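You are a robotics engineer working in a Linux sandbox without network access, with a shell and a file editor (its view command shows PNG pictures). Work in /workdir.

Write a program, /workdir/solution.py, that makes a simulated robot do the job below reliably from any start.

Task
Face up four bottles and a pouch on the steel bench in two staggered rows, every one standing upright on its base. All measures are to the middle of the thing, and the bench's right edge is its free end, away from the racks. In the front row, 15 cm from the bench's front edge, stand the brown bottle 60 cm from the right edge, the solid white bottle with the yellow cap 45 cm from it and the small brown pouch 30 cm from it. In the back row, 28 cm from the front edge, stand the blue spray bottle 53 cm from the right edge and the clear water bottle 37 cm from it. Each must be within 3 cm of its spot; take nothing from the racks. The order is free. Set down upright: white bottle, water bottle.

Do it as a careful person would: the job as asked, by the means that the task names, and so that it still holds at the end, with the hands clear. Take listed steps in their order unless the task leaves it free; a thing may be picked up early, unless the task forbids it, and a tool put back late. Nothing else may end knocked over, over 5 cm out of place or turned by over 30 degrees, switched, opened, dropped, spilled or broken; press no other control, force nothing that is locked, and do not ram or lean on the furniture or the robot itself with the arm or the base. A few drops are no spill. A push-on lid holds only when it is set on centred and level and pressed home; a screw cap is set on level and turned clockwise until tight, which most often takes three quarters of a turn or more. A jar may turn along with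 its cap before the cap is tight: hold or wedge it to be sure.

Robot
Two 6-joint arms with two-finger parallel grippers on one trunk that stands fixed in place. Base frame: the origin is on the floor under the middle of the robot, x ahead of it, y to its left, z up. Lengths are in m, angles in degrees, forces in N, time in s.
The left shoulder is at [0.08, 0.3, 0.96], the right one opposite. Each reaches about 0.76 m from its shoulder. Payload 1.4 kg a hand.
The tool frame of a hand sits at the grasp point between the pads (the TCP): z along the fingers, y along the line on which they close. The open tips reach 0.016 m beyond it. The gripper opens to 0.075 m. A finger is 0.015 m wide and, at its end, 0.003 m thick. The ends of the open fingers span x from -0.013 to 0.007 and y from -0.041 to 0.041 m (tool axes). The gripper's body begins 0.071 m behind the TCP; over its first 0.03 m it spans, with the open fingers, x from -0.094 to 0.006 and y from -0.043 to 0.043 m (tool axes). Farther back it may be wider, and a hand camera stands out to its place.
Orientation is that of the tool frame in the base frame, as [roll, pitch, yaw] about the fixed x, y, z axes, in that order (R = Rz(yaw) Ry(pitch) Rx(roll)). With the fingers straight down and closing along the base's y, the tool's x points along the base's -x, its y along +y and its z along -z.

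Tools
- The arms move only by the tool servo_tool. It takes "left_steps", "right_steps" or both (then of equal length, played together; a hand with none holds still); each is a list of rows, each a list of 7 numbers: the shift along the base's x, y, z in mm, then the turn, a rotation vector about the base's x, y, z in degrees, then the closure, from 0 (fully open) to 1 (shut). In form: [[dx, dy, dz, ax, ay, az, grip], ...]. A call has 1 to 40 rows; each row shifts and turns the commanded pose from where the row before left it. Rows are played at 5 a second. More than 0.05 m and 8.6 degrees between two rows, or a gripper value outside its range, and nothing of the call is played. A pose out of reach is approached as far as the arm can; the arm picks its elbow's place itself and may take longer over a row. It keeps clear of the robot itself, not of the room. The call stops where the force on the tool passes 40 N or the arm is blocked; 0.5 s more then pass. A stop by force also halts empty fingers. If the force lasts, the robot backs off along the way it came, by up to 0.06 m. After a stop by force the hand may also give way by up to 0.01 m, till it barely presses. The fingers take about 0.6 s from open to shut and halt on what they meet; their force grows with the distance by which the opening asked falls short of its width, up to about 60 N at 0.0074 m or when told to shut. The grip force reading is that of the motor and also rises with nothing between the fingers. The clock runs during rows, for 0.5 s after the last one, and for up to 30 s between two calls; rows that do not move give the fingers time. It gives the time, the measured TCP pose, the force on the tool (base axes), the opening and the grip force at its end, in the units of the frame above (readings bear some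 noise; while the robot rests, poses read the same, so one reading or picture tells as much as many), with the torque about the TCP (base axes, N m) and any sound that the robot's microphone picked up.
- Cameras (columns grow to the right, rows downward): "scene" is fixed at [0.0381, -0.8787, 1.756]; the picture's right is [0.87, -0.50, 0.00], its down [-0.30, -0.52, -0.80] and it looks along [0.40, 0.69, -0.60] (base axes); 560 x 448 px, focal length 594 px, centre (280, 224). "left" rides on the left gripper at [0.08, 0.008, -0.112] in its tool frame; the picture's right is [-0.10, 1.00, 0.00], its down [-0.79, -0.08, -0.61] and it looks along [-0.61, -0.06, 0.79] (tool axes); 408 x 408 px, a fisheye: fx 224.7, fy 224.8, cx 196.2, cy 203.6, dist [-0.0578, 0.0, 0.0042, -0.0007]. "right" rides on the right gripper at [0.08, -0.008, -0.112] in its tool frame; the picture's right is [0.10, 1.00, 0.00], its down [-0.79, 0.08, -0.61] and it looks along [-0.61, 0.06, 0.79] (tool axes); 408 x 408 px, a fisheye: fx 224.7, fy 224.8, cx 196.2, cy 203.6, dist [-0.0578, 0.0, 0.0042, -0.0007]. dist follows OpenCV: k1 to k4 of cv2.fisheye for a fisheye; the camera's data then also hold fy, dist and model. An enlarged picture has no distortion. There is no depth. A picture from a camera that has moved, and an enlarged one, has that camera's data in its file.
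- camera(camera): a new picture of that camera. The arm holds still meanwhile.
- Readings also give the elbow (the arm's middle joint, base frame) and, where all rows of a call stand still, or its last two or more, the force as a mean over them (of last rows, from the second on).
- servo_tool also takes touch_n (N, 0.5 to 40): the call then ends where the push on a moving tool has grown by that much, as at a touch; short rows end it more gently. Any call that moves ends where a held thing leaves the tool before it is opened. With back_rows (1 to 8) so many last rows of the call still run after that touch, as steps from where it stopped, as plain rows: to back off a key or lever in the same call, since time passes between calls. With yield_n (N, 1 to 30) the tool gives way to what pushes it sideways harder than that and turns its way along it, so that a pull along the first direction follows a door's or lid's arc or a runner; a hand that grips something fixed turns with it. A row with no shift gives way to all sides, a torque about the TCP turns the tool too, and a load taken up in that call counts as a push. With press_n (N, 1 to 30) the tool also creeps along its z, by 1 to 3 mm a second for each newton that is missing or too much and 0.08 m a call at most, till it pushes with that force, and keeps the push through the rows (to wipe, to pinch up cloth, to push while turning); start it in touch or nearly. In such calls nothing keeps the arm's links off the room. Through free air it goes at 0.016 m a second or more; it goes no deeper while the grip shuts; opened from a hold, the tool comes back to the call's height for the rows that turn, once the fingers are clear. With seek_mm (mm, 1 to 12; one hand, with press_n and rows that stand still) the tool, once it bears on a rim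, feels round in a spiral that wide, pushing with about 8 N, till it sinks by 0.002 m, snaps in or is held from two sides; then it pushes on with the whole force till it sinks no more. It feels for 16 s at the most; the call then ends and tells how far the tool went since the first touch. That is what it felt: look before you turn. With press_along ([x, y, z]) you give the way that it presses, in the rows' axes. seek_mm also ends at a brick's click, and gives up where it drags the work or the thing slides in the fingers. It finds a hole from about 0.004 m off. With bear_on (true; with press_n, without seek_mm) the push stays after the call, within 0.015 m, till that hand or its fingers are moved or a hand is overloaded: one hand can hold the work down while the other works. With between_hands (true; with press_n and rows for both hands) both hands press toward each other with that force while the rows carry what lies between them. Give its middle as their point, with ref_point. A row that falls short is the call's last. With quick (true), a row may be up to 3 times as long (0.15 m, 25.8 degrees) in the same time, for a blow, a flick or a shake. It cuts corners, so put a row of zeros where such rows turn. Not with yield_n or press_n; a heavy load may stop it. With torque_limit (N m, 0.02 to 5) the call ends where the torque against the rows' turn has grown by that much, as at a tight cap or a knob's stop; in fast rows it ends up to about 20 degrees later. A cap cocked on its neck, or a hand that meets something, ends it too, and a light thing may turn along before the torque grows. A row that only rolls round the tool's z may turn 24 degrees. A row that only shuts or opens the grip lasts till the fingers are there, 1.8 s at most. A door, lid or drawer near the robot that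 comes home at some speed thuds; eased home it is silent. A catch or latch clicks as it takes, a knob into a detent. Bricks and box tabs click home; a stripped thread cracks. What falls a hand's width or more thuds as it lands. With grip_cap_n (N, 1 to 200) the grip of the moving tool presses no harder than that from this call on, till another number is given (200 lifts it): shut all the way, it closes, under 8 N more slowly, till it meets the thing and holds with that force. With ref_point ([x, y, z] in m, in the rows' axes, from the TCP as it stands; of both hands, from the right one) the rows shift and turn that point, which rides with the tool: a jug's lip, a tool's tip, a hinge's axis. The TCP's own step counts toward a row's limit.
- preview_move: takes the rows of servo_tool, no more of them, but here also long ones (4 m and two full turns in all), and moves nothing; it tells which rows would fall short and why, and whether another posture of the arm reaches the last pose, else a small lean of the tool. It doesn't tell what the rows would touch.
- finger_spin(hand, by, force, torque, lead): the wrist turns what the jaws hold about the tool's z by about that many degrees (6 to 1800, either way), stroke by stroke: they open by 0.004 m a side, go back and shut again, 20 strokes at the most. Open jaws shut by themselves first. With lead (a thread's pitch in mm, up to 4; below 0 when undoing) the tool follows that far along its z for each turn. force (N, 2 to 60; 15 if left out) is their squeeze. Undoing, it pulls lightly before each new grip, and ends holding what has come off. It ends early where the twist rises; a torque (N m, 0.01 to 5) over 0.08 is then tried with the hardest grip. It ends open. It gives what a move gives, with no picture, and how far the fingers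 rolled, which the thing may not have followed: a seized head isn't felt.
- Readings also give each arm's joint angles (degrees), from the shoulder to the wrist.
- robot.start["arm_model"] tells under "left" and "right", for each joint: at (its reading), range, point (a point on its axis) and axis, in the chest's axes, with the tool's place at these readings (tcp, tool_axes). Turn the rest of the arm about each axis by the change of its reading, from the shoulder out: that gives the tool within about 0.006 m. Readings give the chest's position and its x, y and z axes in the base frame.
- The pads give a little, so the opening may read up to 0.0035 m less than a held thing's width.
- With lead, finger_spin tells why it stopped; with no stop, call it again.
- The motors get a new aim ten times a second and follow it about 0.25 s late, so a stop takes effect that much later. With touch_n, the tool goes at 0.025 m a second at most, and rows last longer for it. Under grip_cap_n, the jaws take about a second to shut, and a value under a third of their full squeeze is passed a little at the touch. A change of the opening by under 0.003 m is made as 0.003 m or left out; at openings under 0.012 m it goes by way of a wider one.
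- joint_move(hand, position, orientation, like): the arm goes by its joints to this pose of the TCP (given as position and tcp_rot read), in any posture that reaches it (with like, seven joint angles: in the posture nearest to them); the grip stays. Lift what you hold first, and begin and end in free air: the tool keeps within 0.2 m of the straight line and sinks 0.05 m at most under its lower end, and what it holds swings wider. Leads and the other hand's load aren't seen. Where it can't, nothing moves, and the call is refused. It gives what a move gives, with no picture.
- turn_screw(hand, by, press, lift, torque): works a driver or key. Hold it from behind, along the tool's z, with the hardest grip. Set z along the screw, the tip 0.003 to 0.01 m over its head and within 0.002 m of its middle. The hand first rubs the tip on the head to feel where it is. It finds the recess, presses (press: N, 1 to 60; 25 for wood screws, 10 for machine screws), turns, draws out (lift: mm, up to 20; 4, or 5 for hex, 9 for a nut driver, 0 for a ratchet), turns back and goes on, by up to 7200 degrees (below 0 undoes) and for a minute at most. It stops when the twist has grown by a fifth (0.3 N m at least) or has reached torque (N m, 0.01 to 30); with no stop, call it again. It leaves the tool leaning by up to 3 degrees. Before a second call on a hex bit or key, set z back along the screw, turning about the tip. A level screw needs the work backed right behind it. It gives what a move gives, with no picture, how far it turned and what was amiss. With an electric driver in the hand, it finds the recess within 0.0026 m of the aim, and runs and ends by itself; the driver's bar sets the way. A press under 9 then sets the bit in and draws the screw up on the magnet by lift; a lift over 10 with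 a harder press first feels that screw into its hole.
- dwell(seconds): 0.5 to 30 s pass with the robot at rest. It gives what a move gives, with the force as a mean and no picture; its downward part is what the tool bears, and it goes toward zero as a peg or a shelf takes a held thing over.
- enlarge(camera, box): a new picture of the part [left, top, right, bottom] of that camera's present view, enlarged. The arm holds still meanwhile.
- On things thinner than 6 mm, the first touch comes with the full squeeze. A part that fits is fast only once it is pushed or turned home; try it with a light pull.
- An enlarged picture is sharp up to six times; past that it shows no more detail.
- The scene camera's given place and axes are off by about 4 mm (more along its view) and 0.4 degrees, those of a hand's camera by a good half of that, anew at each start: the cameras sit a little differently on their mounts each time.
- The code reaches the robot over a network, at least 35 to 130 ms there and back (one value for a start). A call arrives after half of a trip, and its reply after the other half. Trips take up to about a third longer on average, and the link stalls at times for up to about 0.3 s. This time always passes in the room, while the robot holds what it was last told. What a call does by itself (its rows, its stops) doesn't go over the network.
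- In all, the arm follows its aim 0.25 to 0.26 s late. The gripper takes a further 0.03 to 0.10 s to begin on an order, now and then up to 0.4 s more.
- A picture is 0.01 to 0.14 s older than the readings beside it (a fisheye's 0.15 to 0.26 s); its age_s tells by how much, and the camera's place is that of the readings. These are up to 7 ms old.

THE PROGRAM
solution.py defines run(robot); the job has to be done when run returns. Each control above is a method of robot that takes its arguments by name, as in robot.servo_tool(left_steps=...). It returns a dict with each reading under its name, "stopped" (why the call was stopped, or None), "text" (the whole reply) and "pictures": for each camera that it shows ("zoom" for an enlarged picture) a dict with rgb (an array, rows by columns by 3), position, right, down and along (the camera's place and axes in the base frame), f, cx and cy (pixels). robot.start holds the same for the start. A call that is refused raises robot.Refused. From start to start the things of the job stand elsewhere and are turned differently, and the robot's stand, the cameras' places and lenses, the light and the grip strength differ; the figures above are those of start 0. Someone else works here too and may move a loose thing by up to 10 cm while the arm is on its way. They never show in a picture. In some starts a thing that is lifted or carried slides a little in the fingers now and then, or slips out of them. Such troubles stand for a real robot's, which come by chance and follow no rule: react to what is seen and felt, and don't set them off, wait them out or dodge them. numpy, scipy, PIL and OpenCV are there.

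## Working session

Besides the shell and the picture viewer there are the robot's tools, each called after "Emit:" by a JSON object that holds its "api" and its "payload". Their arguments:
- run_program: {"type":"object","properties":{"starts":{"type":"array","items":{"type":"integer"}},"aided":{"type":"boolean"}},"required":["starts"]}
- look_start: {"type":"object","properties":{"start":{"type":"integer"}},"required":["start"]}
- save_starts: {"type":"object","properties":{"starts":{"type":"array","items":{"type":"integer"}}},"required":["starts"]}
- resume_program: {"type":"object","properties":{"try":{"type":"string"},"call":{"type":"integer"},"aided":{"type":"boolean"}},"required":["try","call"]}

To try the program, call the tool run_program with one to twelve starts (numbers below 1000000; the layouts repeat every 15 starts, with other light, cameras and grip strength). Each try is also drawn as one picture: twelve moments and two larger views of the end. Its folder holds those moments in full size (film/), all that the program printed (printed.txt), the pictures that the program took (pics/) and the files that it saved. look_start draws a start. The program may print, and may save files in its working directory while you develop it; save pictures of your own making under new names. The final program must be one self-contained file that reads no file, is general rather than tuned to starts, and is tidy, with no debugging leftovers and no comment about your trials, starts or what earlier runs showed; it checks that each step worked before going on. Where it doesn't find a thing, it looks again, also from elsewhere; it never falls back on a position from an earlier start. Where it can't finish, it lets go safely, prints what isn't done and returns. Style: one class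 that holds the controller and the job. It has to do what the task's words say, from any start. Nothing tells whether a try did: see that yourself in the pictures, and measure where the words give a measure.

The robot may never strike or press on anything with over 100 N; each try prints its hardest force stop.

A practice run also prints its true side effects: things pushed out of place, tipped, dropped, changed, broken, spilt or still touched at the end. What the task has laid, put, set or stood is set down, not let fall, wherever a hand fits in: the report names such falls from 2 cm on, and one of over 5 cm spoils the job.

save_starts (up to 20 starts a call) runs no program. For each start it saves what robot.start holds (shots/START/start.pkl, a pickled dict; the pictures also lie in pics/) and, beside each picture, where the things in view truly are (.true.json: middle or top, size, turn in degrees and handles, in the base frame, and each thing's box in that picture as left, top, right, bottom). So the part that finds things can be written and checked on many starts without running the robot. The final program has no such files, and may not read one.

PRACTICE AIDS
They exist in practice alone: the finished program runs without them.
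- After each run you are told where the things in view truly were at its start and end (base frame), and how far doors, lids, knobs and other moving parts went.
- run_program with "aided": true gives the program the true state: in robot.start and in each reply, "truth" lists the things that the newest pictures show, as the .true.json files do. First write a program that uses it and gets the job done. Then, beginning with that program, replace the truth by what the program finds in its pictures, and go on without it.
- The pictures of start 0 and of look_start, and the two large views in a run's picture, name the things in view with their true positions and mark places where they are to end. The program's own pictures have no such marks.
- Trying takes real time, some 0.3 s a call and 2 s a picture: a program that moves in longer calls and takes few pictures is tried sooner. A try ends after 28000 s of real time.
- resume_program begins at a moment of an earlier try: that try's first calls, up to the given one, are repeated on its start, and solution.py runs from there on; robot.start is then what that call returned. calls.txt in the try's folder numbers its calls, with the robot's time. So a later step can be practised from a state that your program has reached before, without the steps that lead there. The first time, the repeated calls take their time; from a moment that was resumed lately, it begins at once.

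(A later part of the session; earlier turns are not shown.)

Emit:
{"api": "run_program", "payload": {"starts": [1,2,3,4,6,7,8,9,10,11,12,13], "aided": true}}

```text
start 1: the program ran to its end; ended at 15 s after 18 calls; force stops 0; side effects: none; picture: runs/007_start1/film.png
truly, at the start (base frame, m): pine disinfectant bottle middle [0.639, -0.03, 0.992], turned -90.0 degrees; bench front strip top [0.44, 0.165, 0.9], turned -90.0 degrees; fabric whitener bottle middle [0.639, -0.17, 0.998], turned -90.0 degrees; glass cleaner spray bottle middle [0.608, 0.126, 1.02], turned 0.0 degrees; stock bench top [0.828, 0.165, 0.9], turned -90.0 degrees; water bottle middle [0.637, -0.324, 1.006], turned 162.0 degrees; small wool wash pouch middle [0.499, -0.333, 1.007], turned 0.0 degrees; spray trigger middle [0.575, 0.126, 1.1], turned to -0.0 degrees (shut 0.0, open 20.0); microfibre cloth middle [0.442, 0.663, 0.903], its own corners [[0.331, 0.778, 0.903], [0.326, 0.56, 0.904], [0.546, 0.553, 0.903], [0.551, 0.771, 0.904]], 100% lying open; lid middle [0.637, -0.324, 1.11], turned 162.0 degrees; top bench drawer middle [0.49, 0.557, 0.744], slid to 0.0 (shut 0.0, open 0.4)
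truly, at the end (base frame, m): pine disinfectant bottle middle [0.639, -0.03, 0.992], turned -90.0 degrees; bench front strip top [0.44, 0.165, 0.9], turned -90.0 degrees; fabric whitener bottle middle [0.639, -0.17, 0.998], turned -90.0 degrees; glass cleaner spray bottle middle [0.608, 0.126, 1.02], turned 0.0 degrees; stock bench top [0.828, 0.165, 0.9], turned -90.0 degrees; water bottle middle [0.637, -0.324, 1.006], turned 162.0 degrees; small wool wash pouch middle [0.496, -0.331, 1.006]; yellow cap middle [0.639, -0.17, 1.089], turned -90.0 degrees; lid middle [0.637, -0.324, 1.11], turned 162.0 degrees; cream cap middle [0.639, -0.03, 1.079], turned -90.0 degrees; printer power switch middle [0.809, -0.325, 0.975], turned to 8.0 degrees (shut 8.0, open -8.0); kitchen scale tare button middle [0.855, -0.193, 0.919], slid to -0.0 (shut 0.0, open 0.002); spray trigger middle [0.575, 0.126, 1.1], turned to -0.0 degrees (shut 0.0, open 20.0); green print key middle [0.809, -0.39, 0.974], slid to -0.0 (shut 0.0, open 0.004); ticket printer middle [0.872, -0.36, 0.937], turned -90.0 degrees; printer lid middle [0.905, -0.36, 0.979], turned to -0.0 degrees (shut 0.0, open 100.0)
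truly, parts that move: spray trigger turns from 0 (shut) to 20 (open) degrees: -0 at the start, -0 to -0 on the way, -0 at the end; top bench drawer slides from 0 (shut) to 400 (open) mm: 0 at the start, 0 to 0 on the way, 0 at the end; printer power switch turns from 8 (shut) to -8 (open) degrees: 8 at the start, 8 to 8 on the way, 8 at the end; green print key slides from 0 (shut) to 4 (open) mm: -0 at the start, -0 to -0 on the way, -0 at the end; printer lid turns from 0 (shut) to 100 (open) degrees: -0 at the start, -0 to -0 on the way, -0 at the end; kitchen scale tare button slides from 0 (shut) to 2 (open) mm: -0 at the start, -0 to -0 on the way, -0 at the end

right t 7.8 to [ 0.36   -0.4526  1.16  ] err [ 2.9    13.4575 -8.1   ] [-0.8798  1.969  -4.1814] F [-1.0, 4.2, -4.0] gap 0.0751 0.0 q [-49.6, 5.5, 0.0, 74.9, 87.9, 20.5, -77.0] None []
left t 9.7 to [ 0.5714 -0.0119  1.085 ] err [-3.7852  2.7827 -0.2   ] [0.1342 0.5852 0.0023] F [-5.0, 2.6, -1.3] gap 0.0751 0.0 q [36.8, 23.8, 0.0, 84.4, -4.7, 111.3, 5.0] None []
right t 9.7 to [ 0.5834 -0.369   1.115 ] err [-1.4769 15.0951 -0.4   ] [-0.4815  1.1447 -3.652 ] F [-5.8, 2.7, -2.4] gap 0.0751 0.1 q [-18.8, 21.9, 0.0, 71.7, 27.7, 39.1, -25.0] None []
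MOVED 9.7 {'name': 'small wool wash pouch', 'centre': [0.51, -0.326, 1.006], 'corners': [[0.587, -0.318, 1.098], [0.471, -0.302, 0.948], [0.446, -0.334, 0.907], [0.583, -0.328, 1.087]], 'top_z': 1.119} {'name': 'small wool wash pouch', 'centre': [0.499, -0.333, 1.007], 'size': [0.113, 0.062, 0.215], 'yaw': 0.0, 'tilt': 0, 'foot_top_z': [0.9, 1.115]}
pic left 1.5 real 16
pic right 1.3 real 17
left t 11.2 to [ 0.61   -0.0222  1.085 ] err [-2.4222  0.8354  3.4   ] [-0.572  -0.2713  0.0507] F [-6.5, 4.1, -2.3] gap 0.0751 0.1 q [35.1, 32.8, 0.0, 71.2, -1.7, 109.7, 4.7] None []
right t 11.2 to [ 0.5221 -0.4204  1.25  ] err [ 14.8067  22.2181 -35.6   ] [-0.4531  2.0293 -4.44  ] F [-3.4, 3.2, -2.5] gap 0.0751 0.0 q [-26.6, 36.3, 0.0, 20.3, 71.5, 33.5, -32.2] None []
MOVED 11.2 {'name': 'small wool wash pouch', 'centre': [0.496, -0.331, 1.006], 'corners': [[0.557, -0.337, 1.098], [0.558, -0.331, 1.112], [0.446, -0.317, 1.113], [0.456, -0.352, 0.93]], 'top_z': 1.114} {'name': 'small wool wash pouch', 'centre': [0.506, -0.326, 1.006], 'corners': [[0.579, -0.318, 1.101], [0.47, -0.302, 0.947], [0.446, -0.334, 0.905], [0.526, -0.359, 0.944]], 'top_z': 1.117}
pic left 1.3 real 22
left t 12.9 to [0.4458 0.0218 1.15  ] err [ 1.3852  1.6362 -4.9   ] [ 0.5162 -0.0408 -0.2129] F [2.6, -0.2, 0.2] gap 0.0751 0.2 q [43.1, 6.0, 0.0, 82.2, 29.9, 115.2, 12.2] None []
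right t 12.9 to [ 0.4907 -0.2299  1.25  ] err [ 15.9494  19.1371 -33.5   ] [-0.0301  2.4192 -3.8054] F [4.2, -0.1, 3.8] gap 0.0751 0.2 q [7.9, -1.8, 0.0, 80.6, 28.6, 80.0, -2.3] None []
left t 15.3 to [0.25 0.3  1.1 ] err [1.2 4.1 3.2] [ 0.0567 -0.4997  0.6841] F [0.5, -3.3, -0.3] gap 0.0751 0.1 q [-1.8, -52.9, 0.0, 120.1, 55.3, 89.2, -0.6] None []
right t 15.3 to [ 0.5741 -0.1962  1.095 ] err [ 13.8029  19.4225 -23.5   ] [ 0.3023  1.2557 -4.1622] F [0.4, 0.0, 1.6] gap 0.0751 0.1 q [11.1, 10.9, 0.0, 106.1, -15.9, 83.3, -0.6] None []
pic right 1.2 real 29
pic scene 0.7 real 29

start 2: the program ran to its end; ended at 16 s after 19 calls; force stops 0; side effects: none; picture: runs/007_start2/film.png
truly, at the start (base frame, m): pine disinfectant bottle middle [0.705, 0.137, 0.992], turned -90.0 degrees; bench front strip top [0.49, 0.315, 0.9], turned -90.0 degrees; fabric whitener bottle middle [0.705, -0.003, 0.998], turned -90.0 degrees; glass cleaner spray bottle middle [0.663, 0.263, 1.02], turned 0.0 degrees; water bottle middle [0.68, -0.178, 1.006], turned -75.0 degrees; small wool wash pouch middle [0.506, -0.17, 1.007], turned 0.0 degrees; spray trigger middle [0.63, 0.263, 1.1], turned to -0.0 degrees (shut 0.0, open 20.0); left cupboard door middle [0.397, 0.261, 0.499], turned to 0.0 degrees (shut 0.0, open 100.0); right cupboard door middle [0.397, -0.131, 0.499], turned to 0.0 degrees (shut 0.0, open 100.0)
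truly, at the end (base frame, m): pine disinfectant bottle middle [0.705, 0.137, 0.992], turned -90.0 degrees; bench front strip top [0.49, 0.315, 0.9], turned -90.0 degrees; fabric whitener bottle middle [0.705, -0.003, 0.998], turned -90.0 degrees; glass cleaner spray bottle middle [0.663, 0.263, 1.02], turned 0.0 degrees; stock bench top [0.879, 0.315, 0.9], turned -90.0 degrees; water bottle middle [0.68, -0.178, 1.006], turned -75.0 degrees; small wool wash pouch middle [0.506, -0.17, 1.007], turned 0.0 degrees; yellow cap middle [0.705, -0.003, 1.089], turned -90.0 degrees; lid middle [0.68, -0.178, 1.11], turned -75.0 degrees; cream cap middle [0.705, 0.137, 1.079], turned -90.0 degrees; spray trigger middle [0.63, 0.263, 1.1], turned to -0.0 degrees (shut 0.0, open 20.0); printer power switch middle [0.859, -0.175, 0.975], turned to 8.0 degrees (shut 8.0, open -8.0); green print key middle [0.859, -0.24, 0.974], slid to -0.0 (shut 0.0, open 0.004); kitchen scale tare button middle [0.921, -0.026, 0.919], slid to -0.0 (shut 0.0, open 0.002); ticket printer middle [0.922, -0.21, 0.937], turned -90.0 degrees; printer lid middle [0.955, -0.21, 0.979], turned to -0.0 degrees (shut 0.0, open 100.0)
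truly, parts that move: spray trigger turns from 0 (shut) to 20 (open) degrees: -0 at the start, -0 to -0 on the way, -0 at the end; left cupboard door turns from 0 (shut) to 100 (open) degrees: 0 at the start, 0 to 0 on the way, 0 at the end; right cupboard door turns from 0 (shut) to 100 (open) degrees: 0 at the start, 0 to 0 on the way, 0 at the end; green print key slides from 0 (shut) to 4 (open) mm: -0 at the start, -0 to -0 on the way, -0 at the end; printer power switch turns from 8 (shut) to -8 (open) degrees: 8 at the start, 8 to 8 on the way, 8 at the end; printer lid turns from 0 (shut) to 100 (open) degrees: -0 at the start, -0 to -0 on the way, -0 at the end; kitchen scale tare button slides from 0 (shut) to 2 (open) mm: -0 at the start, -0 to -0 on the way, -0 at the end
.6, 0.0, 121.4, 20.3, 100.1, 3.8] None []
right t 5.1 to [ 0.33 -0.17  1.1 ] err [-2.2 -3.8 -4.4] [-0.4088  0.4961  0.5283] F [-1.6, -1.9, -4.8] gap 0.075 0.0 q [38.6, -25.2, 0.0, 110.7, 46.7, 120.3, 24.2] None []
left t 6.7 to [0.563 0.263 1.125] err [-5.9  1.5 -2.5] [-0.244   0.2977  0.4428] F [-4.2, -0.4, -2.6] gap 0.075 0.1 q [5.8, 3.8, 0.0, 94.5, 12.1, 95.8, 2.4] None []
right t 6.7 to [ 0.406 -0.17   1.1  ] err [-3.9 -1.5 -3.6] [-0.2317  0.5998 -0.2265] F [-2.8, -0.6, -2.4] gap 0.075 0.1 q [29.1, -12.3, 0.0, 102.7, 39.1, 113.6, 18.0] None []
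pic left 1.0 real 10
pic right 0.7 real 11
left t 8.6 to [0.5    0.1577 1.12  ] err [ 2.8     1.6945 -1.9   ] [0.1072 0.4888 0.3023] F [4.2, -0.4, 3.2] gap 0.075 0.0 q [19.0, -7.1, 0.0, 112.8, -3.2, 94.2, 0.9] None []
right t 8.6 to [ 0.36   -0.3066  1.16  ] err [-0.7    -0.9425 -2.4   ] [-0.1489  0.5252 -0.3352] F [-1.8, 4.8, -5.7] gap 0.075 0.1 q [-27.8, -21.3, 0.0, 102.9, 49.6, 28.8, -37.3] None []
left t 10.8 to [0.6374 0.1551 1.085 ] err [-4.4852 -0.7173 -0.7   ] [0.0357 0.3008 0.3045] F [-9.4, 0.9, -2.7] gap 0.075 0.0 q [14.1, 21.1, 0.0, 89.0, -7.8, 89.3, -0.1] None []
right t 10.8 to [ 0.6264 -0.223   1.115 ] err [-4.4769 -2.4049  0.3   ] [-0.1029 -0.352   0.3484] F [-7.0, 0.0, -4.6] gap 0.075 0.1 q [-2.4, 25.7, 0.0, 68.9, 18.9, 49.9, -16.0] None []
pic left 1.2 real 16
pic right 1.3 real 18
left t 12.4 to [0.676  0.1448 1.085 ] err [-1.4222 -0.3646  4.1   ] [-0.192  -0.5699  0.3041] F [-8.1, 1.9, -2.4] gap 0.075 0.0 q [14.0, 30.8, 0.0, 74.6, -3.9, 89.3, -0.1] None []
right t 12.4 to [ 0.5651 -0.2744  1.25  ] err [ 1.2067  1.3181 -6.5   ] [ 0.0641 -0.0767 -0.2   ] F [-3.6, 1.2, -1.9] gap 0.075 0.0 q [-9.4, 35.7, 0.0, 17.5, 63.2, 43.9, -19.6] None []
pic left 1.1 real 20
left t 14.0 to [0.5118 0.1888 1.15  ] err [ 0.6852 -1.3638  2.3   ] [-0.2099 -0.4615 -0.0816] F [6.2, -0.6, 4.6] gap 0.075 0.0 q [13.5, 0.6, 0.0, 87.5, 26.3, 88.6, -0.6] None []
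right t 14.0 to [ 0.5567 -0.0629  1.25  ] err [-0.6506  0.8371 -5.2   ] [-0.1674 -0.0693  0.3239] F [-8.8, -5.4, -8.6] gap 0.075 0.0 q [26.9, 23.4, 0.0, 44.7, 37.0, 94.4, 1.0] None []
left t 16.2 to [0.25 0.3  1.1 ] err [2.2 2.3 4.7] [ 0.0552 -0.6999  0.2842] F [0.7, -1.3, 1.4] gap 0.075 0.0 q [-1.5, -52.7, 0.0, 119.9, 55.1, 89.0, -0.7] None []
right t 16.2 to [ 0.6401 -0.0292  1.095 ] err [-0.6971  2.8225  3.4   ] [ 0.4407 -0.7933  0.0903] F [1.4, 1.3, 2.8] gap 0.075 0.1 q [26.3, 31.6, 0.0, 73.2, -5.7, 94.1, 0.8] None []
pic right 1.5 real 25
pic scene 0.6 real 26

start 3: the program ran to its end; ended at 17 s after 19 calls; force stops 0; side effects: none; picture: runs/007_start3/film.png
truly, at the start (base frame, m): pine disinfectant bottle middle [0.686, 0.02, 0.992], turned -90.0 degrees; bench front strip top [0.49, 0.215, 0.9], turned -90.0 degrees; fabric whitener bottle middle [0.686, -0.12, 0.998], turned -90.0 degrees; glass cleaner spray bottle middle [0.663, 0.192, 1.02], turned 0.0 degrees; stock bench top [0.879, 0.215, 0.9], turned -90.0 degrees; water bottle middle [0.682, -0.278, 1.006], turned -65.0 degrees; small wool wash pouch middle [0.525, -0.272, 1.007], turned 0.0 degrees; right cupboard door middle [0.397, -0.231, 0.499], turned to 0.0 degrees (shut 0.0, open 100.0); spray trigger middle [0.63, 0.192, 1.1], turned to -0.0 degrees (shut 0.0, open 20.0); top bench drawer middle [0.54, 0.607, 0.744], slid to 0.0 (shut 0.0, open 0.4); left cupboard door middle [0.397, 0.161, 0.499], turned to 0.0 degrees (shut 0.0, open 100.0); lid middle [0.682, -0.278, 1.11], turned -65.0 degrees
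truly, at the end (base frame, m): pine disinfectant bottle middle [0.686, 0.02, 0.992], turned -90.0 degrees; bench front strip top [0.49, 0.215, 0.9], turned -90.0 degrees; fabric whitener bottle middle [0.686, -0.12, 0.998], turned -90.0 degrees; glass cleaner spray bottle middle [0.663, 0.192, 1.02], turned 0.0 degrees; stock bench top [0.879, 0.215, 0.9], turned -90.0 degrees; water bottle middle [0.682, -0.278, 1.006], turned -65.0 degrees; small wool wash pouch middle [0.525, -0.272, 1.007], turned 0.0 degrees; yellow cap middle [0.686, -0.12, 1.089], turned -90.0 degrees; cream cap middle [0.686, 0.02, 1.079], turned -90.0 degrees; lid middle [0.682, -0.278, 1.11], turned -65.0 degrees; printer power switch middle [0.859, -0.275, 0.975], turned to 8.0 degrees (shut 8.0, open -8.0); kitchen scale tare button middle [0.902, -0.143, 0.919], slid to -0.0 (shut 0.0, open 0.002); green print key middle [0.859, -0.34, 0.974], slid to -0.0 (shut 0.0, open 0.004); ticket printer middle [0.922, -0.31, 0.937], turned -90.0 degrees; spray trigger middle [0.63, 0.192, 1.1], turned to -0.0 degrees (shut 0.0, open 20.0); printer lid middle [0.955, -0.31, 0.979], turned to -0.0 degrees (shut 0.0, open 100.0)
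truly, parts that move: right cupboard door turns from 0 (shut) to 100 (open) degrees: 0 at the start, 0 to 0 on the way, 0 at the end; spray trigger turns from 0 (shut) to 20 (open) degrees: -0 at the start, -0 to -0 on the way, -0 at the end; top bench drawer slides from 0 (shut) to 400 (open) mm: 0 at the start, 0 to 0 on the way, 0 at the end; left cupboard door turns from 0 (shut) to 100 (open) degrees: 0 at the start, 0 to 0 on the way, 0 at the end; green print key slides from 0 (shut) to 4 (open) mm: -0 at the start, -0 to -0 on the way, -0 at the end; printer power switch turns from 8 (shut) to -8 (open) degrees: 8 at the start, 8 to 8 on the way, 8 at the end; printer lid turns from 0 (shut) to 100 (open) degrees: -0 at the start, -0 to -0 on the way, -0 at the end; kitchen scale tare button slides from 0 (shut) to 2 (open) mm: -0 at the start, -0 to -0 on the way, -0 at the end
 116.0, 10.9] None []
right t 5.4 to [ 0.33  -0.272  1.1  ] err [-3.5 -1.1 -3.7] [-0.4071  0.5982 -0.0713] F [-2.3, -1.4, -3.9] gap 0.075 0.1 q [10.0, -35.4, 0.0, 116.5, 45.0, 98.3, 5.6] None []
left t 7.0 to [0.563 0.192 1.125] err [-4.   1.6 -0.8] [-0.2797  0.3976  0.2492] F [-4.7, 1.2, -2.9] gap 0.075 0.0 q [16.6, 7.5, 0.0, 89.8, 13.9, 105.7, 6.3] None []
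right t 7.0 to [ 0.425 -0.272  1.1  ] err [-4.1  0.4 -3. ] [-0.1142  0.4003 -0.4634] F [-2.5, 0.6, -1.6] gap 0.075 0.0 q [6.7, -16.0, 0.0, 106.4, 35.3, 95.9, 4.1] None []
pic left 1.1 real 12
pic right 1.1 real 13
left t 9.2 to [0.5    0.0407 1.12  ] err [-0.5     0.1945  1.9   ] [-0.255   0.2717 -0.1667] F [2.5, -2.2, 2.5] gap 0.075 0.1 q [36.8, 4.4, 0.0, 100.8, -2.1, 111.1, 5.1] None []
right t 9.2 to [ 0.36   -0.4066  1.16  ] err [-1.      2.3575 -2.8   ] [-0.2315  0.3277 -0.505 ] F [-0.6, 4.7, -3.9] gap 0.075 0.1 q [-46.2, 0.8, 0.0, 79.7, 87.0, 18.8, -76.8] None []
left t 11.4 to [0.6184 0.0381 1.085 ] err [-2.6852  1.1827  0.7   ] [-0.1409  0.0366  0.2153] F [-9.4, 3.7, -2.9] gap 0.075 0.1 q [28.5, 26.9, 0.0, 80.5, -5.0, 103.4, 3.1] None []
right t 11.4 to [ 0.6284 -0.323   1.115 ] err [-1.7769 -1.8049  4.7   ] [-0.131  -0.9119  0.2088] F [-8.4, 2.6, -4.6] gap 0.075 0.0 q [-14.5, 32.1, 0.0, 57.1, 29.1, 39.0, -23.5] None []
pic left 1.3 real 18
pic right 1.3 real 19
left t 12.8 to [0.657  0.0278 1.085 ] err [-12.2222   3.0354   4.    ] [-0.4382 -0.4051  0.1335] F [-11.1, 4.9, -4.0] gap 0.075 0.0 q [27.7, 34.1, 0.0, 69.3, -1.6, 102.6, 2.9] None []
right t 12.8 to [ 0.5671 -0.3744  1.25  ] err [ 20.5067  20.3181 -50.    ] [ 0.0344 -0.2322 -0.3806] F [-3.1, 1.3, -0.6] gap 0.075 0.0 q [-19.4, 42.7, 0.0, 16.3, 62.9, 35.3, -27.0] None []
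pic left 1.2 real 21
left t 14.7 to [0.4928 0.0718 1.15  ] err [-5.9148 -0.2638  1.    ] [-0.3861 -0.3117 -0.2354] F [5.0, -3.5, 3.5] gap 0.075 0.0 q [32.9, 5.7, 0.0, 82.1, 27.8, 105.8, 7.8] None []
right t 14.7 to [ 0.5377 -0.1799  1.25  ] err [ 22.8494  20.9371 -57.4   ] [-0.188   0.6789  0.1893] F [1.6, -0.2, 0.7] gap 0.075 0.0 q [13.1, 9.3, 0.0, 76.1, 20.5, 81.2, -2.4] None []
left t 17.1 to [0.25 0.3  1.1 ] err [-8.6  3.2  4.6] [ 0.0539 -0.8     0.0842] F [0.2, 1.9, 2.7] gap 0.075 0.2 q [-2.9, -54.7, 0.0, 119.9, 57.1, 87.6, -1.5] None []
right t 17.1 to [ 0.6211 -0.1462  1.095 ] err [ 19.6029  17.4225 -47.9   ] [-0.3282 -0.0304  0.1276] F [-2.9, -1.6, 0.0] gap 0.075 0.0 q [14.5, 25.5, 0.0, 93.3, -18.7, 82.6, -1.6] None []
pic right 1.5 real 26
pic scene 0.8 real 27

start 4: the program ran to its end; ended at 17 s after 19 calls; force stops 0; side effects: none; picture: runs/007_start4/film.png
truly, at the start (base frame, m): pine disinfectant bottle middle [0.705, 0.02, 0.992], turned -90.0 degrees; bench front strip top [0.49, 0.215, 0.9], turned -90.0 degrees; fabric whitener bottle middle [0.705, -0.12, 0.998], turned -90.0 degrees; glass cleaner spray bottle middle [0.678, 0.19, 1.02], turned 0.0 degrees; stock bench top [0.879, 0.215, 0.9], turned -90.0 degrees; water bottle middle [0.68, -0.293, 1.006], turned -96.0 degrees; small wool wash pouch middle [0.551, -0.282, 1.007], turned 0.0 degrees; right cupboard door middle [0.397, -0.231, 0.499], turned to 0.0 degrees (shut 0.0, open 100.0); top bench drawer middle [0.54, 0.607, 0.744], slid to 0.0 (shut 0.0, open 0.4); spray trigger middle [0.645, 0.19, 1.1], turned to -0.0 degrees (shut 0.0, open 20.0); left cupboard door middle [0.397, 0.161, 0.499], turned to 0.0 degrees (shut 0.0, open 100.0);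 lid middle [0.68, -0.293, 1.11], turned -96.0 degrees
truly, at the end (base frame, m): pine disinfectant bottle middle [0.705, 0.02, 0.992], turned -90.0 degrees; bench front strip top [0.49, 0.215, 0.9], turned -90.0 degrees; fabric whitener bottle middle [0.705, -0.12, 0.998], turned -90.0 degrees; glass cleaner spray bottle middle [0.678, 0.19, 1.02], turned 0.0 degrees; stock bench top [0.879, 0.215, 0.9], turned -90.0 degrees; water bottle middle [0.68, -0.293, 1.006], turned -96.0 degrees; small wool wash pouch middle [0.551, -0.282, 1.007], turned 0.0 degrees; yellow cap middle [0.705, -0.12, 1.089], turned -90.0 degrees; cream cap middle [0.705, 0.02, 1.079], turned -90.0 degrees; lid middle [0.68, -0.293, 1.11], turned -96.0 degrees; printer power switch middle [0.859, -0.275, 0.975], turned to 8.0 degrees (shut 8.0, open -8.0); kitchen scale tare button middle [0.921, -0.143, 0.919], slid to -0.0 (shut 0.0, open 0.002); green print key middle [0.859, -0.34, 0.974], slid to -0.0 (shut 0.0, open 0.004); ticket printer middle [0.922, -0.31, 0.937], turned -90.0 degrees; spray trigger middle [0.645, 0.19, 1.1], turned to -0.0 degrees (shut 0.0, open 20.0); printer lid middle [0.955, -0.31, 0.979], turned to -0.0 degrees (shut 0.0, open 100.0)
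truly, parts that move: right cupboard door turns from 0 (shut) to 100 (open) degrees: 0 at the start, 0 to 0 on the way, 0 at the end; top bench drawer slides from 0 (shut) to 400 (open) mm: 0 at the start, 0 to 0 on the way, 0 at the end; spray trigger turns from 0 (shut) to 20 (open) degrees: -0 at the start, -0 to -0 on the way, -0 at the end; left cupboard door turns from 0 (shut) to 100 (open) degrees: 0 at the start, 0 to 0 on the way, 0 at the end; printer power switch turns from 8 (shut) to -8 (open) degrees: 8 at the start, 8 to 8 on the way, 8 at the end; green print key slides from 0 (shut) to 4 (open) mm: -0 at the start, -0 to -0 on the way, -0 at the end; printer lid turns from 0 (shut) to 100 (open) degrees: -0 at the start, -0 to -0 on the way, -0 at the end; kitchen scale tare button slides from 0 (shut) to 2 (open) mm: -0 at the start, -0 to -0 on the way, -0 at the end
, 21.4, 116.9, 11.0] None []
right t 5.6 to [ 0.33  -0.282  1.1  ] err [-3.2 -0.1 -5.2] [-0.2938  0.7985  0.1924] F [-1.6, -1.5, -2.9] gap 0.075 0.1 q [6.6, -35.8, 0.0, 116.9, 44.8, 95.4, 3.5] None []
left t 7.2 to [0.578 0.19  1.125] err [-4.3  3.8 -3. ] [0.0688 0.5001 0.2876] F [-5.1, 1.2, -2.2] gap 0.075 0.0 q [16.0, 10.6, 0.0, 86.6, 14.1, 105.2, 5.8] None []
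right t 7.2 to [ 0.451 -0.282  1.1  ] err [-3.8 -0.9 -4.2] [-0.0557  0.6002 -0.4816] F [-3.0, 0.9, -2.7] gap 0.075 0.0 q [3.7, -10.7, 0.0, 102.5, 33.8, 93.4, 2.4] None []
pic left 1.0 real 11
pic right 0.7 real 12
left t 9.3 to [0.5    0.0407 1.12  ] err [ 3.4    -0.7055 -4.5   ] [-0.0998  0.5427 -0.275 ] F [4.3, -2.4, 2.5] gap 0.075 0.2 q [36.6, 5.3, 0.0, 100.9, -2.9, 110.7, 5.1] None []
right t 9.3 to [ 0.36   -0.4216  1.16  ] err [ 0.6     4.6575 -5.4   ] [-0.4625  1.0383 -1.9467] F [-0.5, 7.4, -5.7] gap 0.075 0.0 q [-47.4, 2.3, 0.0, 78.3, 86.9, 19.6, -76.5] None []
left t 11.5 to [0.6374 0.0381 1.085 ] err [-2.1852 -0.7173  6.2   ] [-0.5767 -0.4757  0.1457] F [-5.7, 1.5, -1.6] gap 0.075 0.1 q [27.6, 31.0, 0.0, 73.7, -3.1, 102.4, 3.0] None []
right t 11.5 to [ 0.6264 -0.338   1.115 ] err [4.9231 3.6951 0.7   ] [-0.4252 -0.3586 -1.4119] F [-6.4, 2.0, -4.1] gap 0.075 0.1 q [-15.1, 33.4, 0.0, 55.7, 29.6, 40.1, -23.3] None []
pic left 0.9 real 17
pic right 0.9 real 18
left t 12.9 to [0.676  0.0278 1.085 ] err [-13.2222   0.7354   5.8   ] [-0.7141 -0.5472  0.0576] F [-7.0, 3.2, -2.6] gap 0.075 0.0 q [27.0, 38.6, 0.0, 61.8, 1.1, 101.7, 2.9] None []
right t 12.9 to [ 0.5651 -0.3894  1.25  ] err [ 32.4067  25.9181 -65.6   ] [-0.0811  1.0793 -2.0975] F [-4.5, 1.2, -4.1] gap 0.075 0.0 q [-19.7, 42.7, 0.0, 20.1, 59.9, 36.8, -26.5] None []
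pic left 1.2 real 20
left t 14.7 to [0.5118 0.0718 1.15  ] err [-5.4148  2.9362 -0.9   ] [ 0.2714 -0.2825 -0.1744] F [5.3, -3.1, 2.9] gap 0.075 0.2 q [31.0, 9.2, 0.0, 78.3, 28.1, 104.4, 6.5] None []
right t 14.7 to [ 0.5567 -0.1799  1.25  ] err [ 30.3494  27.8371 -65.1   ] [-0.1939  0.5684 -1.2035] F [6.8, 0.4, 5.8] gap 0.075 0.1 q [13.8, 15.0, 0.0, 71.0, 19.7, 83.3, -1.9] None []
left t 17.1 to [0.25 0.3  1.1 ] err [-8.9  2.3  4.7] [-0.0519 -0.5002  0.4159] F [1.0, -3.1, 2.1] gap 0.075 0.0 q [-1.2, -54.5, 0.0, 119.6, 57.3, 89.4, -0.4] None []
right t 17.1 to [ 0.6401 -0.1462  1.095 ] err [ 28.0029  25.2225 -56.6   ] [-0.109   0.2795 -1.4   ] F [-0.8, -0.1, 0.1] gap 0.075 0.1 q [15.0, 32.2, 0.0, 85.0, -16.9, 84.6, -1.0] None []
pic right 1.2 real 25
pic scene 0.5 real 25

start 6: the program ran to its end; ended at 16 s after 18 calls; force stops 0; side effects: none; picture: runs/007_start6/film.png
truly, at the start (base frame, m): pine disinfectant bottle middle [0.668, 0.07, 0.992], turned -90.0 degrees; bench front strip top [0.44, 0.265, 0.9], turned -90.0 degrees; fabric whitener bottle middle [0.668, -0.07, 0.998], turned -90.0 degrees; glass cleaner spray bottle middle [0.617, 0.241, 1.02], turned 0.0 degrees; water bottle middle [0.634, -0.22, 1.006], turned 85.0 degrees; small wool wash pouch middle [0.489, -0.219, 1.007], turned 0.0 degrees; spray trigger middle [0.584, 0.241, 1.1], turned to -0.0 degrees (shut 0.0, open 20.0); cream cap middle [0.668, 0.07, 1.079], turned -90.0 degrees
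truly, at the end (base frame, m): pine disinfectant bottle middle [0.668, 0.07, 0.992], turned -90.0 degrees; fabric whitener bottle middle [0.668, -0.07, 0.998], turned -90.0 degrees; glass cleaner spray bottle middle [0.617, 0.241, 1.02], turned 0.0 degrees; stock bench top [0.828, 0.265, 0.9], turned -90.0 degrees; water bottle middle [0.634, -0.22, 1.006], turned 85.0 degrees; small wool wash pouch middle [0.489, -0.219, 1.007], turned 0.0 degrees; yellow cap middle [0.668, -0.07, 1.089], turned -90.0 degrees; lid middle [0.634, -0.22, 1.11], turned 85.0 degrees; cream cap middle [0.668, 0.07, 1.079], turned -90.0 degrees; printer power switch middle [0.809, -0.225, 0.975], turned to 8.0 degrees (shut 8.0, open -8.0); green print key middle [0.809, -0.29, 0.974], slid to -0.0 (shut 0.0, open 0.004); spray trigger middle [0.584, 0.241, 1.1], turned to -0.0 degrees (shut 0.0, open 20.0); kitchen scale tare button middle [0.884, -0.093, 0.919], slid to -0.0 (shut 0.0, open 0.002); ticket printer middle [0.872, -0.26, 0.937], turned -90.0 degrees; printer lid middle [0.905, -0.26, 0.979], turned to -0.0 degrees (shut 0.0, open 100.0); ticket paper roll middle [0.91, -0.26, 0.937], turned 0.0 degrees
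truly, parts that move: spray trigger turns from 0 (shut) to 20 (open) degrees: -0 at the start, -0 to -0 on the way, -0 at the end; printer power switch turns from 8 (shut) to -8 (open) degrees: 8 at the start, 8 to 8 on the way, 8 at the end; green print key slides from 0 (shut) to 4 (open) mm: -0 at the start, -0 to -0 on the way, -0 at the end; printer lid turns from 0 (shut) to 100 (open) degrees: -0 at the start, -0 to -0 on the way, -0 at the end; kitchen scale tare button slides from 0 (shut) to 2 (open) mm: -0 at the start, -0 to -0 on the way, -0 at the end
19.8, 20.7, 105.4, 5.9] None []
right t 4.2 to [ 0.33  -0.219  1.1  ] err [-3.2 -1.9 -4.1] [-0.2926  0.5982  0.2919] F [-0.9, -2.1, -4.2] gap 0.075 0.0 q [26.8, -31.4, 0.0, 114.4, 45.7, 111.4, 15.9] None []
left t 5.7 to [0.517 0.241 1.125] err [-3.4 -2.3 -1.3] [-0.2407  0.0983  0.1424] F [-4.3, 0.1, -2.9] gap 0.075 0.1 q [11.1, -4.7, 0.0, 102.7, 12.5, 100.4, 4.1] None []
right t 5.7 to [ 0.389 -0.219  1.1  ] err [-3.2 -1.  -3.4] [ 0.0004  0.5    -0.1   ] F [-3.1, -0.5, -2.6] gap 0.075 0.1 q [20.4, -20.4, 0.0, 108.9, 38.8, 106.6, 12.2] None []
pic left 0.8 real 8
pic right 0.8 real 9
left t 7.8 to [0.5    0.0907 1.12  ] err [-0.4     1.4945  5.1   ] [-0.5132 -0.2846  0.0444] F [-0.7, 2.2, 1.6] gap 0.075 0.0 q [30.0, -1.9, 0.0, 107.3, -3.4, 104.6, 3.5] None []
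right t 7.8 to [ 0.36   -0.3486  1.16  ] err [ 0.1    -0.2425 -1.6   ] [ 0.0654  0.3122 -0.5396] F [0.0, 3.5, -4.9] gap 0.075 0.0 q [-36.7, -13.4, 0.0, 94.9, 62.7, 22.7, -51.7] None []
left t 9.8 to [0.6004 0.0881 1.085 ] err [-3.6852  0.2827  0.4   ] [-0.1287  0.3431  0.0224] F [-5.2, 0.9, -2.2] gap 0.075 0.0 q [23.8, 18.2, 0.0, 92.8, -8.5, 98.6, 2.1] None []
right t 9.8 to [ 0.5804 -0.265   1.115 ] err [-4.4769 -0.6049 -1.8   ] [-0.057   0.2132  0.1852] F [-5.0, 0.5, -3.0] gap 0.075 0.1 q [-8.2, 16.0, 0.0, 81.9, 18.5, 44.7, -19.3] None []
pic left 0.8 real 12
pic right 0.8 real 13
left t 11.4 to [0.639  0.0778 1.085 ] err [-2.9222 -1.0646  4.5   ] [-0.6221 -0.6696 -0.0551] F [-6.9, 2.2, -2.8] gap 0.075 0.1 q [23.2, 27.0, 0.0, 80.3, -6.0, 97.9, 2.0] None []
right t 11.4 to [ 0.5191 -0.3164  1.25  ] err [-1.2933  1.0181  1.5   ] [-0.0584 -0.3115 -0.2613] F [-5.5, 3.0, -6.5] gap 0.075 0.2 q [-17.3, 22.0, 0.0, 37.2, 61.4, 37.0, -25.5] None []
pic left 0.8 real 15
left t 13.2 to [0.4748 0.1218 1.15  ] err [ 3.3852 -0.4638 -1.9   ] [ 0.0262  0.0965 -0.4   ] F [4.1, -1.8, 3.2] gap 0.075 0.0 q [26.3, -1.2, 0.0, 89.7, 27.0, 99.9, 4.7] None []
right t 13.2 to [ 0.5197 -0.1299  1.25  ] err [-3.4506 -2.6629  0.4   ] [-0.1968  0.1351  0.4173] F [-4.7, -1.7, -4.6] gap 0.075 0.0 q [19.2, 6.9, 0.0, 64.9, 33.4, 87.0, -1.0] None []
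left t 15.4 to [0.25 0.3  1.1 ] err [ 2.5 -0.5  4.5] [ 0.0528 -0.5001 -0.2159] F [0.6, 0.8, 2.2] gap 0.075 0.0 q [0.1, -52.5, 0.0, 119.8, 55.2, 89.9, -0.1] None []
right t 15.4 to [ 0.6031 -0.0962  1.095 ] err [-0.3971 -3.1775  8.    ] [-0.0042 -0.4347  0.0146] F [0.8, -0.9, 1.8] gap 0.075 0.0 q [19.7, 17.2, 0.0, 92.4, -10.0, 87.7, -0.6] None []
pic right 1.2 real 19
pic scene 0.6 real 19

start 7: the program ran to its end; ended at 15 s after 18 calls; force stops 0; side effects: none; picture: runs/007_start7/film.png
truly, at the start (base frame, m): pine disinfectant bottle middle [0.655, 0.052, 0.992], turned -90.0 degrees; bench front strip top [0.44, 0.265, 0.9], turned -90.0 degrees; fabric whitener bottle middle [0.655, -0.088, 0.998], turned -90.0 degrees; glass cleaner spray bottle middle [0.605, 0.252, 1.02], turned 0.0 degrees; stock bench top [0.828, 0.265, 0.9], turned -90.0 degrees; water bottle middle [0.634, -0.227, 1.006], turned 34.0 degrees; small wool wash pouch middle [0.456, -0.245, 1.007], turned 0.0 degrees; spray trigger middle [0.572, 0.252, 1.1], turned to -0.0 degrees (shut 0.0, open 20.0); cream cap middle [0.655, 0.052, 1.079], turned -90.0 degrees
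truly, at the end (base frame, m): pine disinfectant bottle middle [0.655, 0.052, 0.992], turned -90.0 degrees; fabric whitener bottle middle [0.655, -0.088, 0.998], turned -90.0 degrees; glass cleaner spray bottle middle [0.605, 0.252, 1.02], turned 0.0 degrees; stock bench top [0.828, 0.265, 0.9], turned -90.0 degrees; water bottle middle [0.634, -0.227, 1.006], turned 34.0 degrees; small wool wash pouch middle [0.456, -0.245, 1.007], turned 0.0 degrees; yellow cap middle [0.655, -0.088, 1.089], turned -90.0 degrees; lid middle [0.634, -0.227, 1.11], turned 34.0 degrees; cream cap middle [0.655, 0.052, 1.079], turned -90.0 degrees; printer power switch middle [0.809, -0.225, 0.975], turned to 8.0 degrees (shut 8.0, open -8.0); green print key middle [0.809, -0.29, 0.974], slid to -0.0 (shut 0.0, open 0.004); spray trigger middle [0.572, 0.252, 1.1], turned to -0.0 degrees (shut 0.0, open 20.0); kitchen scale tare button middle [0.871, -0.111, 0.919], slid to -0.0 (shut 0.0, open 0.002); ticket printer middle [0.872, -0.26, 0.937], turned -90.0 degrees; printer lid middle [0.905, -0.26, 0.979], turned to -0.0 degrees (shut 0.0, open 100.0); kitchen scale middle [0.955, -0.053, 0.909], turned -88.0 degrees
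truly, parts that move: spray trigger turns from 0 (shut) to 20 (open) degrees: -0 at the start, -0 to -0 on the way, -0 at the end; green print key slides from 0 (shut) to 4 (open) mm: -0 at the start, -0 to -0 on the way, -0 at the end; printer power switch turns from 8 (shut) to -8 (open) degrees: 8 at the start, 8 to 8 on the way, 8 at the end; printer lid turns from 0 (shut) to 100 (open) degrees: -0 at the start, -0 to -0 on the way, -0 at the end; kitchen scale tare button slides from 0 (shut) to 2 (open) mm: -0 at the start, -0 to -0 on the way, -0 at the end
 -30.1, 0.0, 120.2, 21.2, 102.2, 4.5] None []
right t 4.0 to [ 0.33  -0.245  1.1  ] err [-3.7  0.4 -4.1] [-0.2936  0.6982  0.2922] F [-2.1, -2.9, -5.4] gap 0.075 0.0 q [19.5, -33.7, 0.0, 115.6, 45.5, 105.6, 11.3] None []
left t 5.3 to [0.505 0.252 1.125] err [-3.  -1.7 -5. ] [0.0342 0.6    0.1938] F [-2.5, 0.0, -3.2] gap 0.075 0.0 q [9.5, -7.5, 0.0, 105.7, 12.6, 99.1, 3.4] None []
right t 5.3 to [ 0.356 -0.245  1.1  ] err [-2.9  0.2 -5.7] [-0.1744  0.5997 -0.0448] F [-1.7, 0.8, -1.7] gap 0.075 0.0 q [16.9, -28.7, 0.0, 114.0, 41.5, 103.8, 9.9] None []
pic left 0.8 real 9
pic right 1.0 real 10
left t 7.3 to [0.5    0.0727 1.12  ] err [-3.9     1.3945 -1.4   ] [ 0.3075  1.0564 -0.1024] F [-4.1, 3.1, -2.8] gap 0.075 0.0 q [32.8, 0.0, 0.0, 105.5, -1.8, 107.2, 4.1] None []
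right t 7.3 to [ 0.36   -0.3556  1.16  ] err [ 1.5     0.4575 -0.3   ] [-0.0642  0.0767 -0.1   ] F [-0.8, 5.1, -4.5] gap 0.075 0.1 q [-37.7, -11.5, 0.0, 92.8, 65.4, 21.8, -54.7] None []
left t 9.2 to [0.5874 0.0701 1.085 ] err [-2.8852  0.7827  1.    ] [0.061  0.3976 0.3045] F [-5.0, 1.4, -1.9] gap 0.075 0.1 q [26.8, 17.4, 0.0, 93.4, -8.1, 101.8, 2.7] None []
right t 9.2 to [ 0.5804 -0.272   1.115 ] err [-1.8769 -2.6049 -2.1   ] [0.0579 0.567  0.435 ] F [-5.2, 0.6, -2.1] gap 0.075 0.1 q [-9.5, 17.3, 0.0, 79.9, 20.1, 43.3, -20.2] None []
pic left 1.0 real 14
pic right 0.7 real 15
left t 10.8 to [0.626  0.0598 1.085 ] err [-3.1222  0.1354  3.9   ] [-0.4416 -0.5074  0.2311] F [-6.9, 4.1, -3.0] gap 0.075 0.0 q [25.8, 26.0, 0.0, 81.7, -6.0, 100.8, 2.5] None []
right t 10.8 to [ 0.5191 -0.3234  1.25  ] err [3.3067 2.6181 1.9   ] [-0.1355  0.0166 -0.0852] F [-5.9, 4.0, -6.1] gap 0.075 0.2 q [-17.9, 26.3, 0.0, 29.5, 65.6, 36.5, -26.2] None []
pic left 1.0 real 17
left t 12.6 to [0.4618 0.1038 1.15  ] err [ 1.0852 -1.7638 -3.9   ] [ 0.2662  0.6531 -0.2193] F [3.3, -1.8, 1.1] gap 0.075 0.1 q [30.6, -1.7, 0.0, 90.1, 28.1, 103.9, 6.7] None []
right t 12.6 to [ 0.5067 -0.1479  1.25  ] err [ 0.7494 -0.0629  0.6   ] [-0.0998  0.1752  0.4035] F [2.1, 0.3, 3.1] gap 0.075 0.0 q [17.1, 3.9, 0.0, 68.1, 33.2, 85.0, -1.4] None []
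left t 14.8 to [0.25 0.3  1.1 ] err [ 5.1 -0.7  5.4] [-0.2119 -0.6015  0.4634] F [0.6, -1.8, 2.1] gap 0.075 0.1 q [0.8, -52.0, 0.0, 119.6, 54.8, 90.9, 0.9] None []
right t 14.8 to [ 0.5901 -0.1142  1.095 ] err [-2.4971 -2.9775  6.6   ] [ 0.0353 -0.5267  0.1144] F [-0.9, 0.3, 1.8] gap 0.075 0.1 q [17.9, 12.9, 0.0, 98.3, -11.6, 85.9, -0.8] None []
pic right 1.2 real 21
pic scene 0.8 real 22

start 8: the program ran to its end; ended at 16 s after 18 calls; force stops 0; side effects: none; picture: runs/007_start8/film.png
truly, at the start (base frame, m): pine disinfectant bottle middle [0.655, 0.089, 0.992], turned -90.0 degrees; bench front strip top [0.44, 0.265, 0.9], turned -90.0 degrees; fabric whitener bottle middle [0.655, -0.051, 0.998], turned -90.0 degrees; glass cleaner spray bottle middle [0.615, 0.225, 1.02], turned 0.0 degrees; stock bench top [0.828, 0.265, 0.9], turned -90.0 degrees; water bottle middle [0.625, -0.221, 1.006], turned 67.0 degrees; small wool wash pouch middle [0.469, -0.224, 1.007], turned 0.0 degrees; spray trigger middle [0.582, 0.225, 1.1], turned to -0.0 degrees (shut 0.0, open 20.0); cream cap middle [0.655, 0.089, 1.079], turned -90.0 degrees
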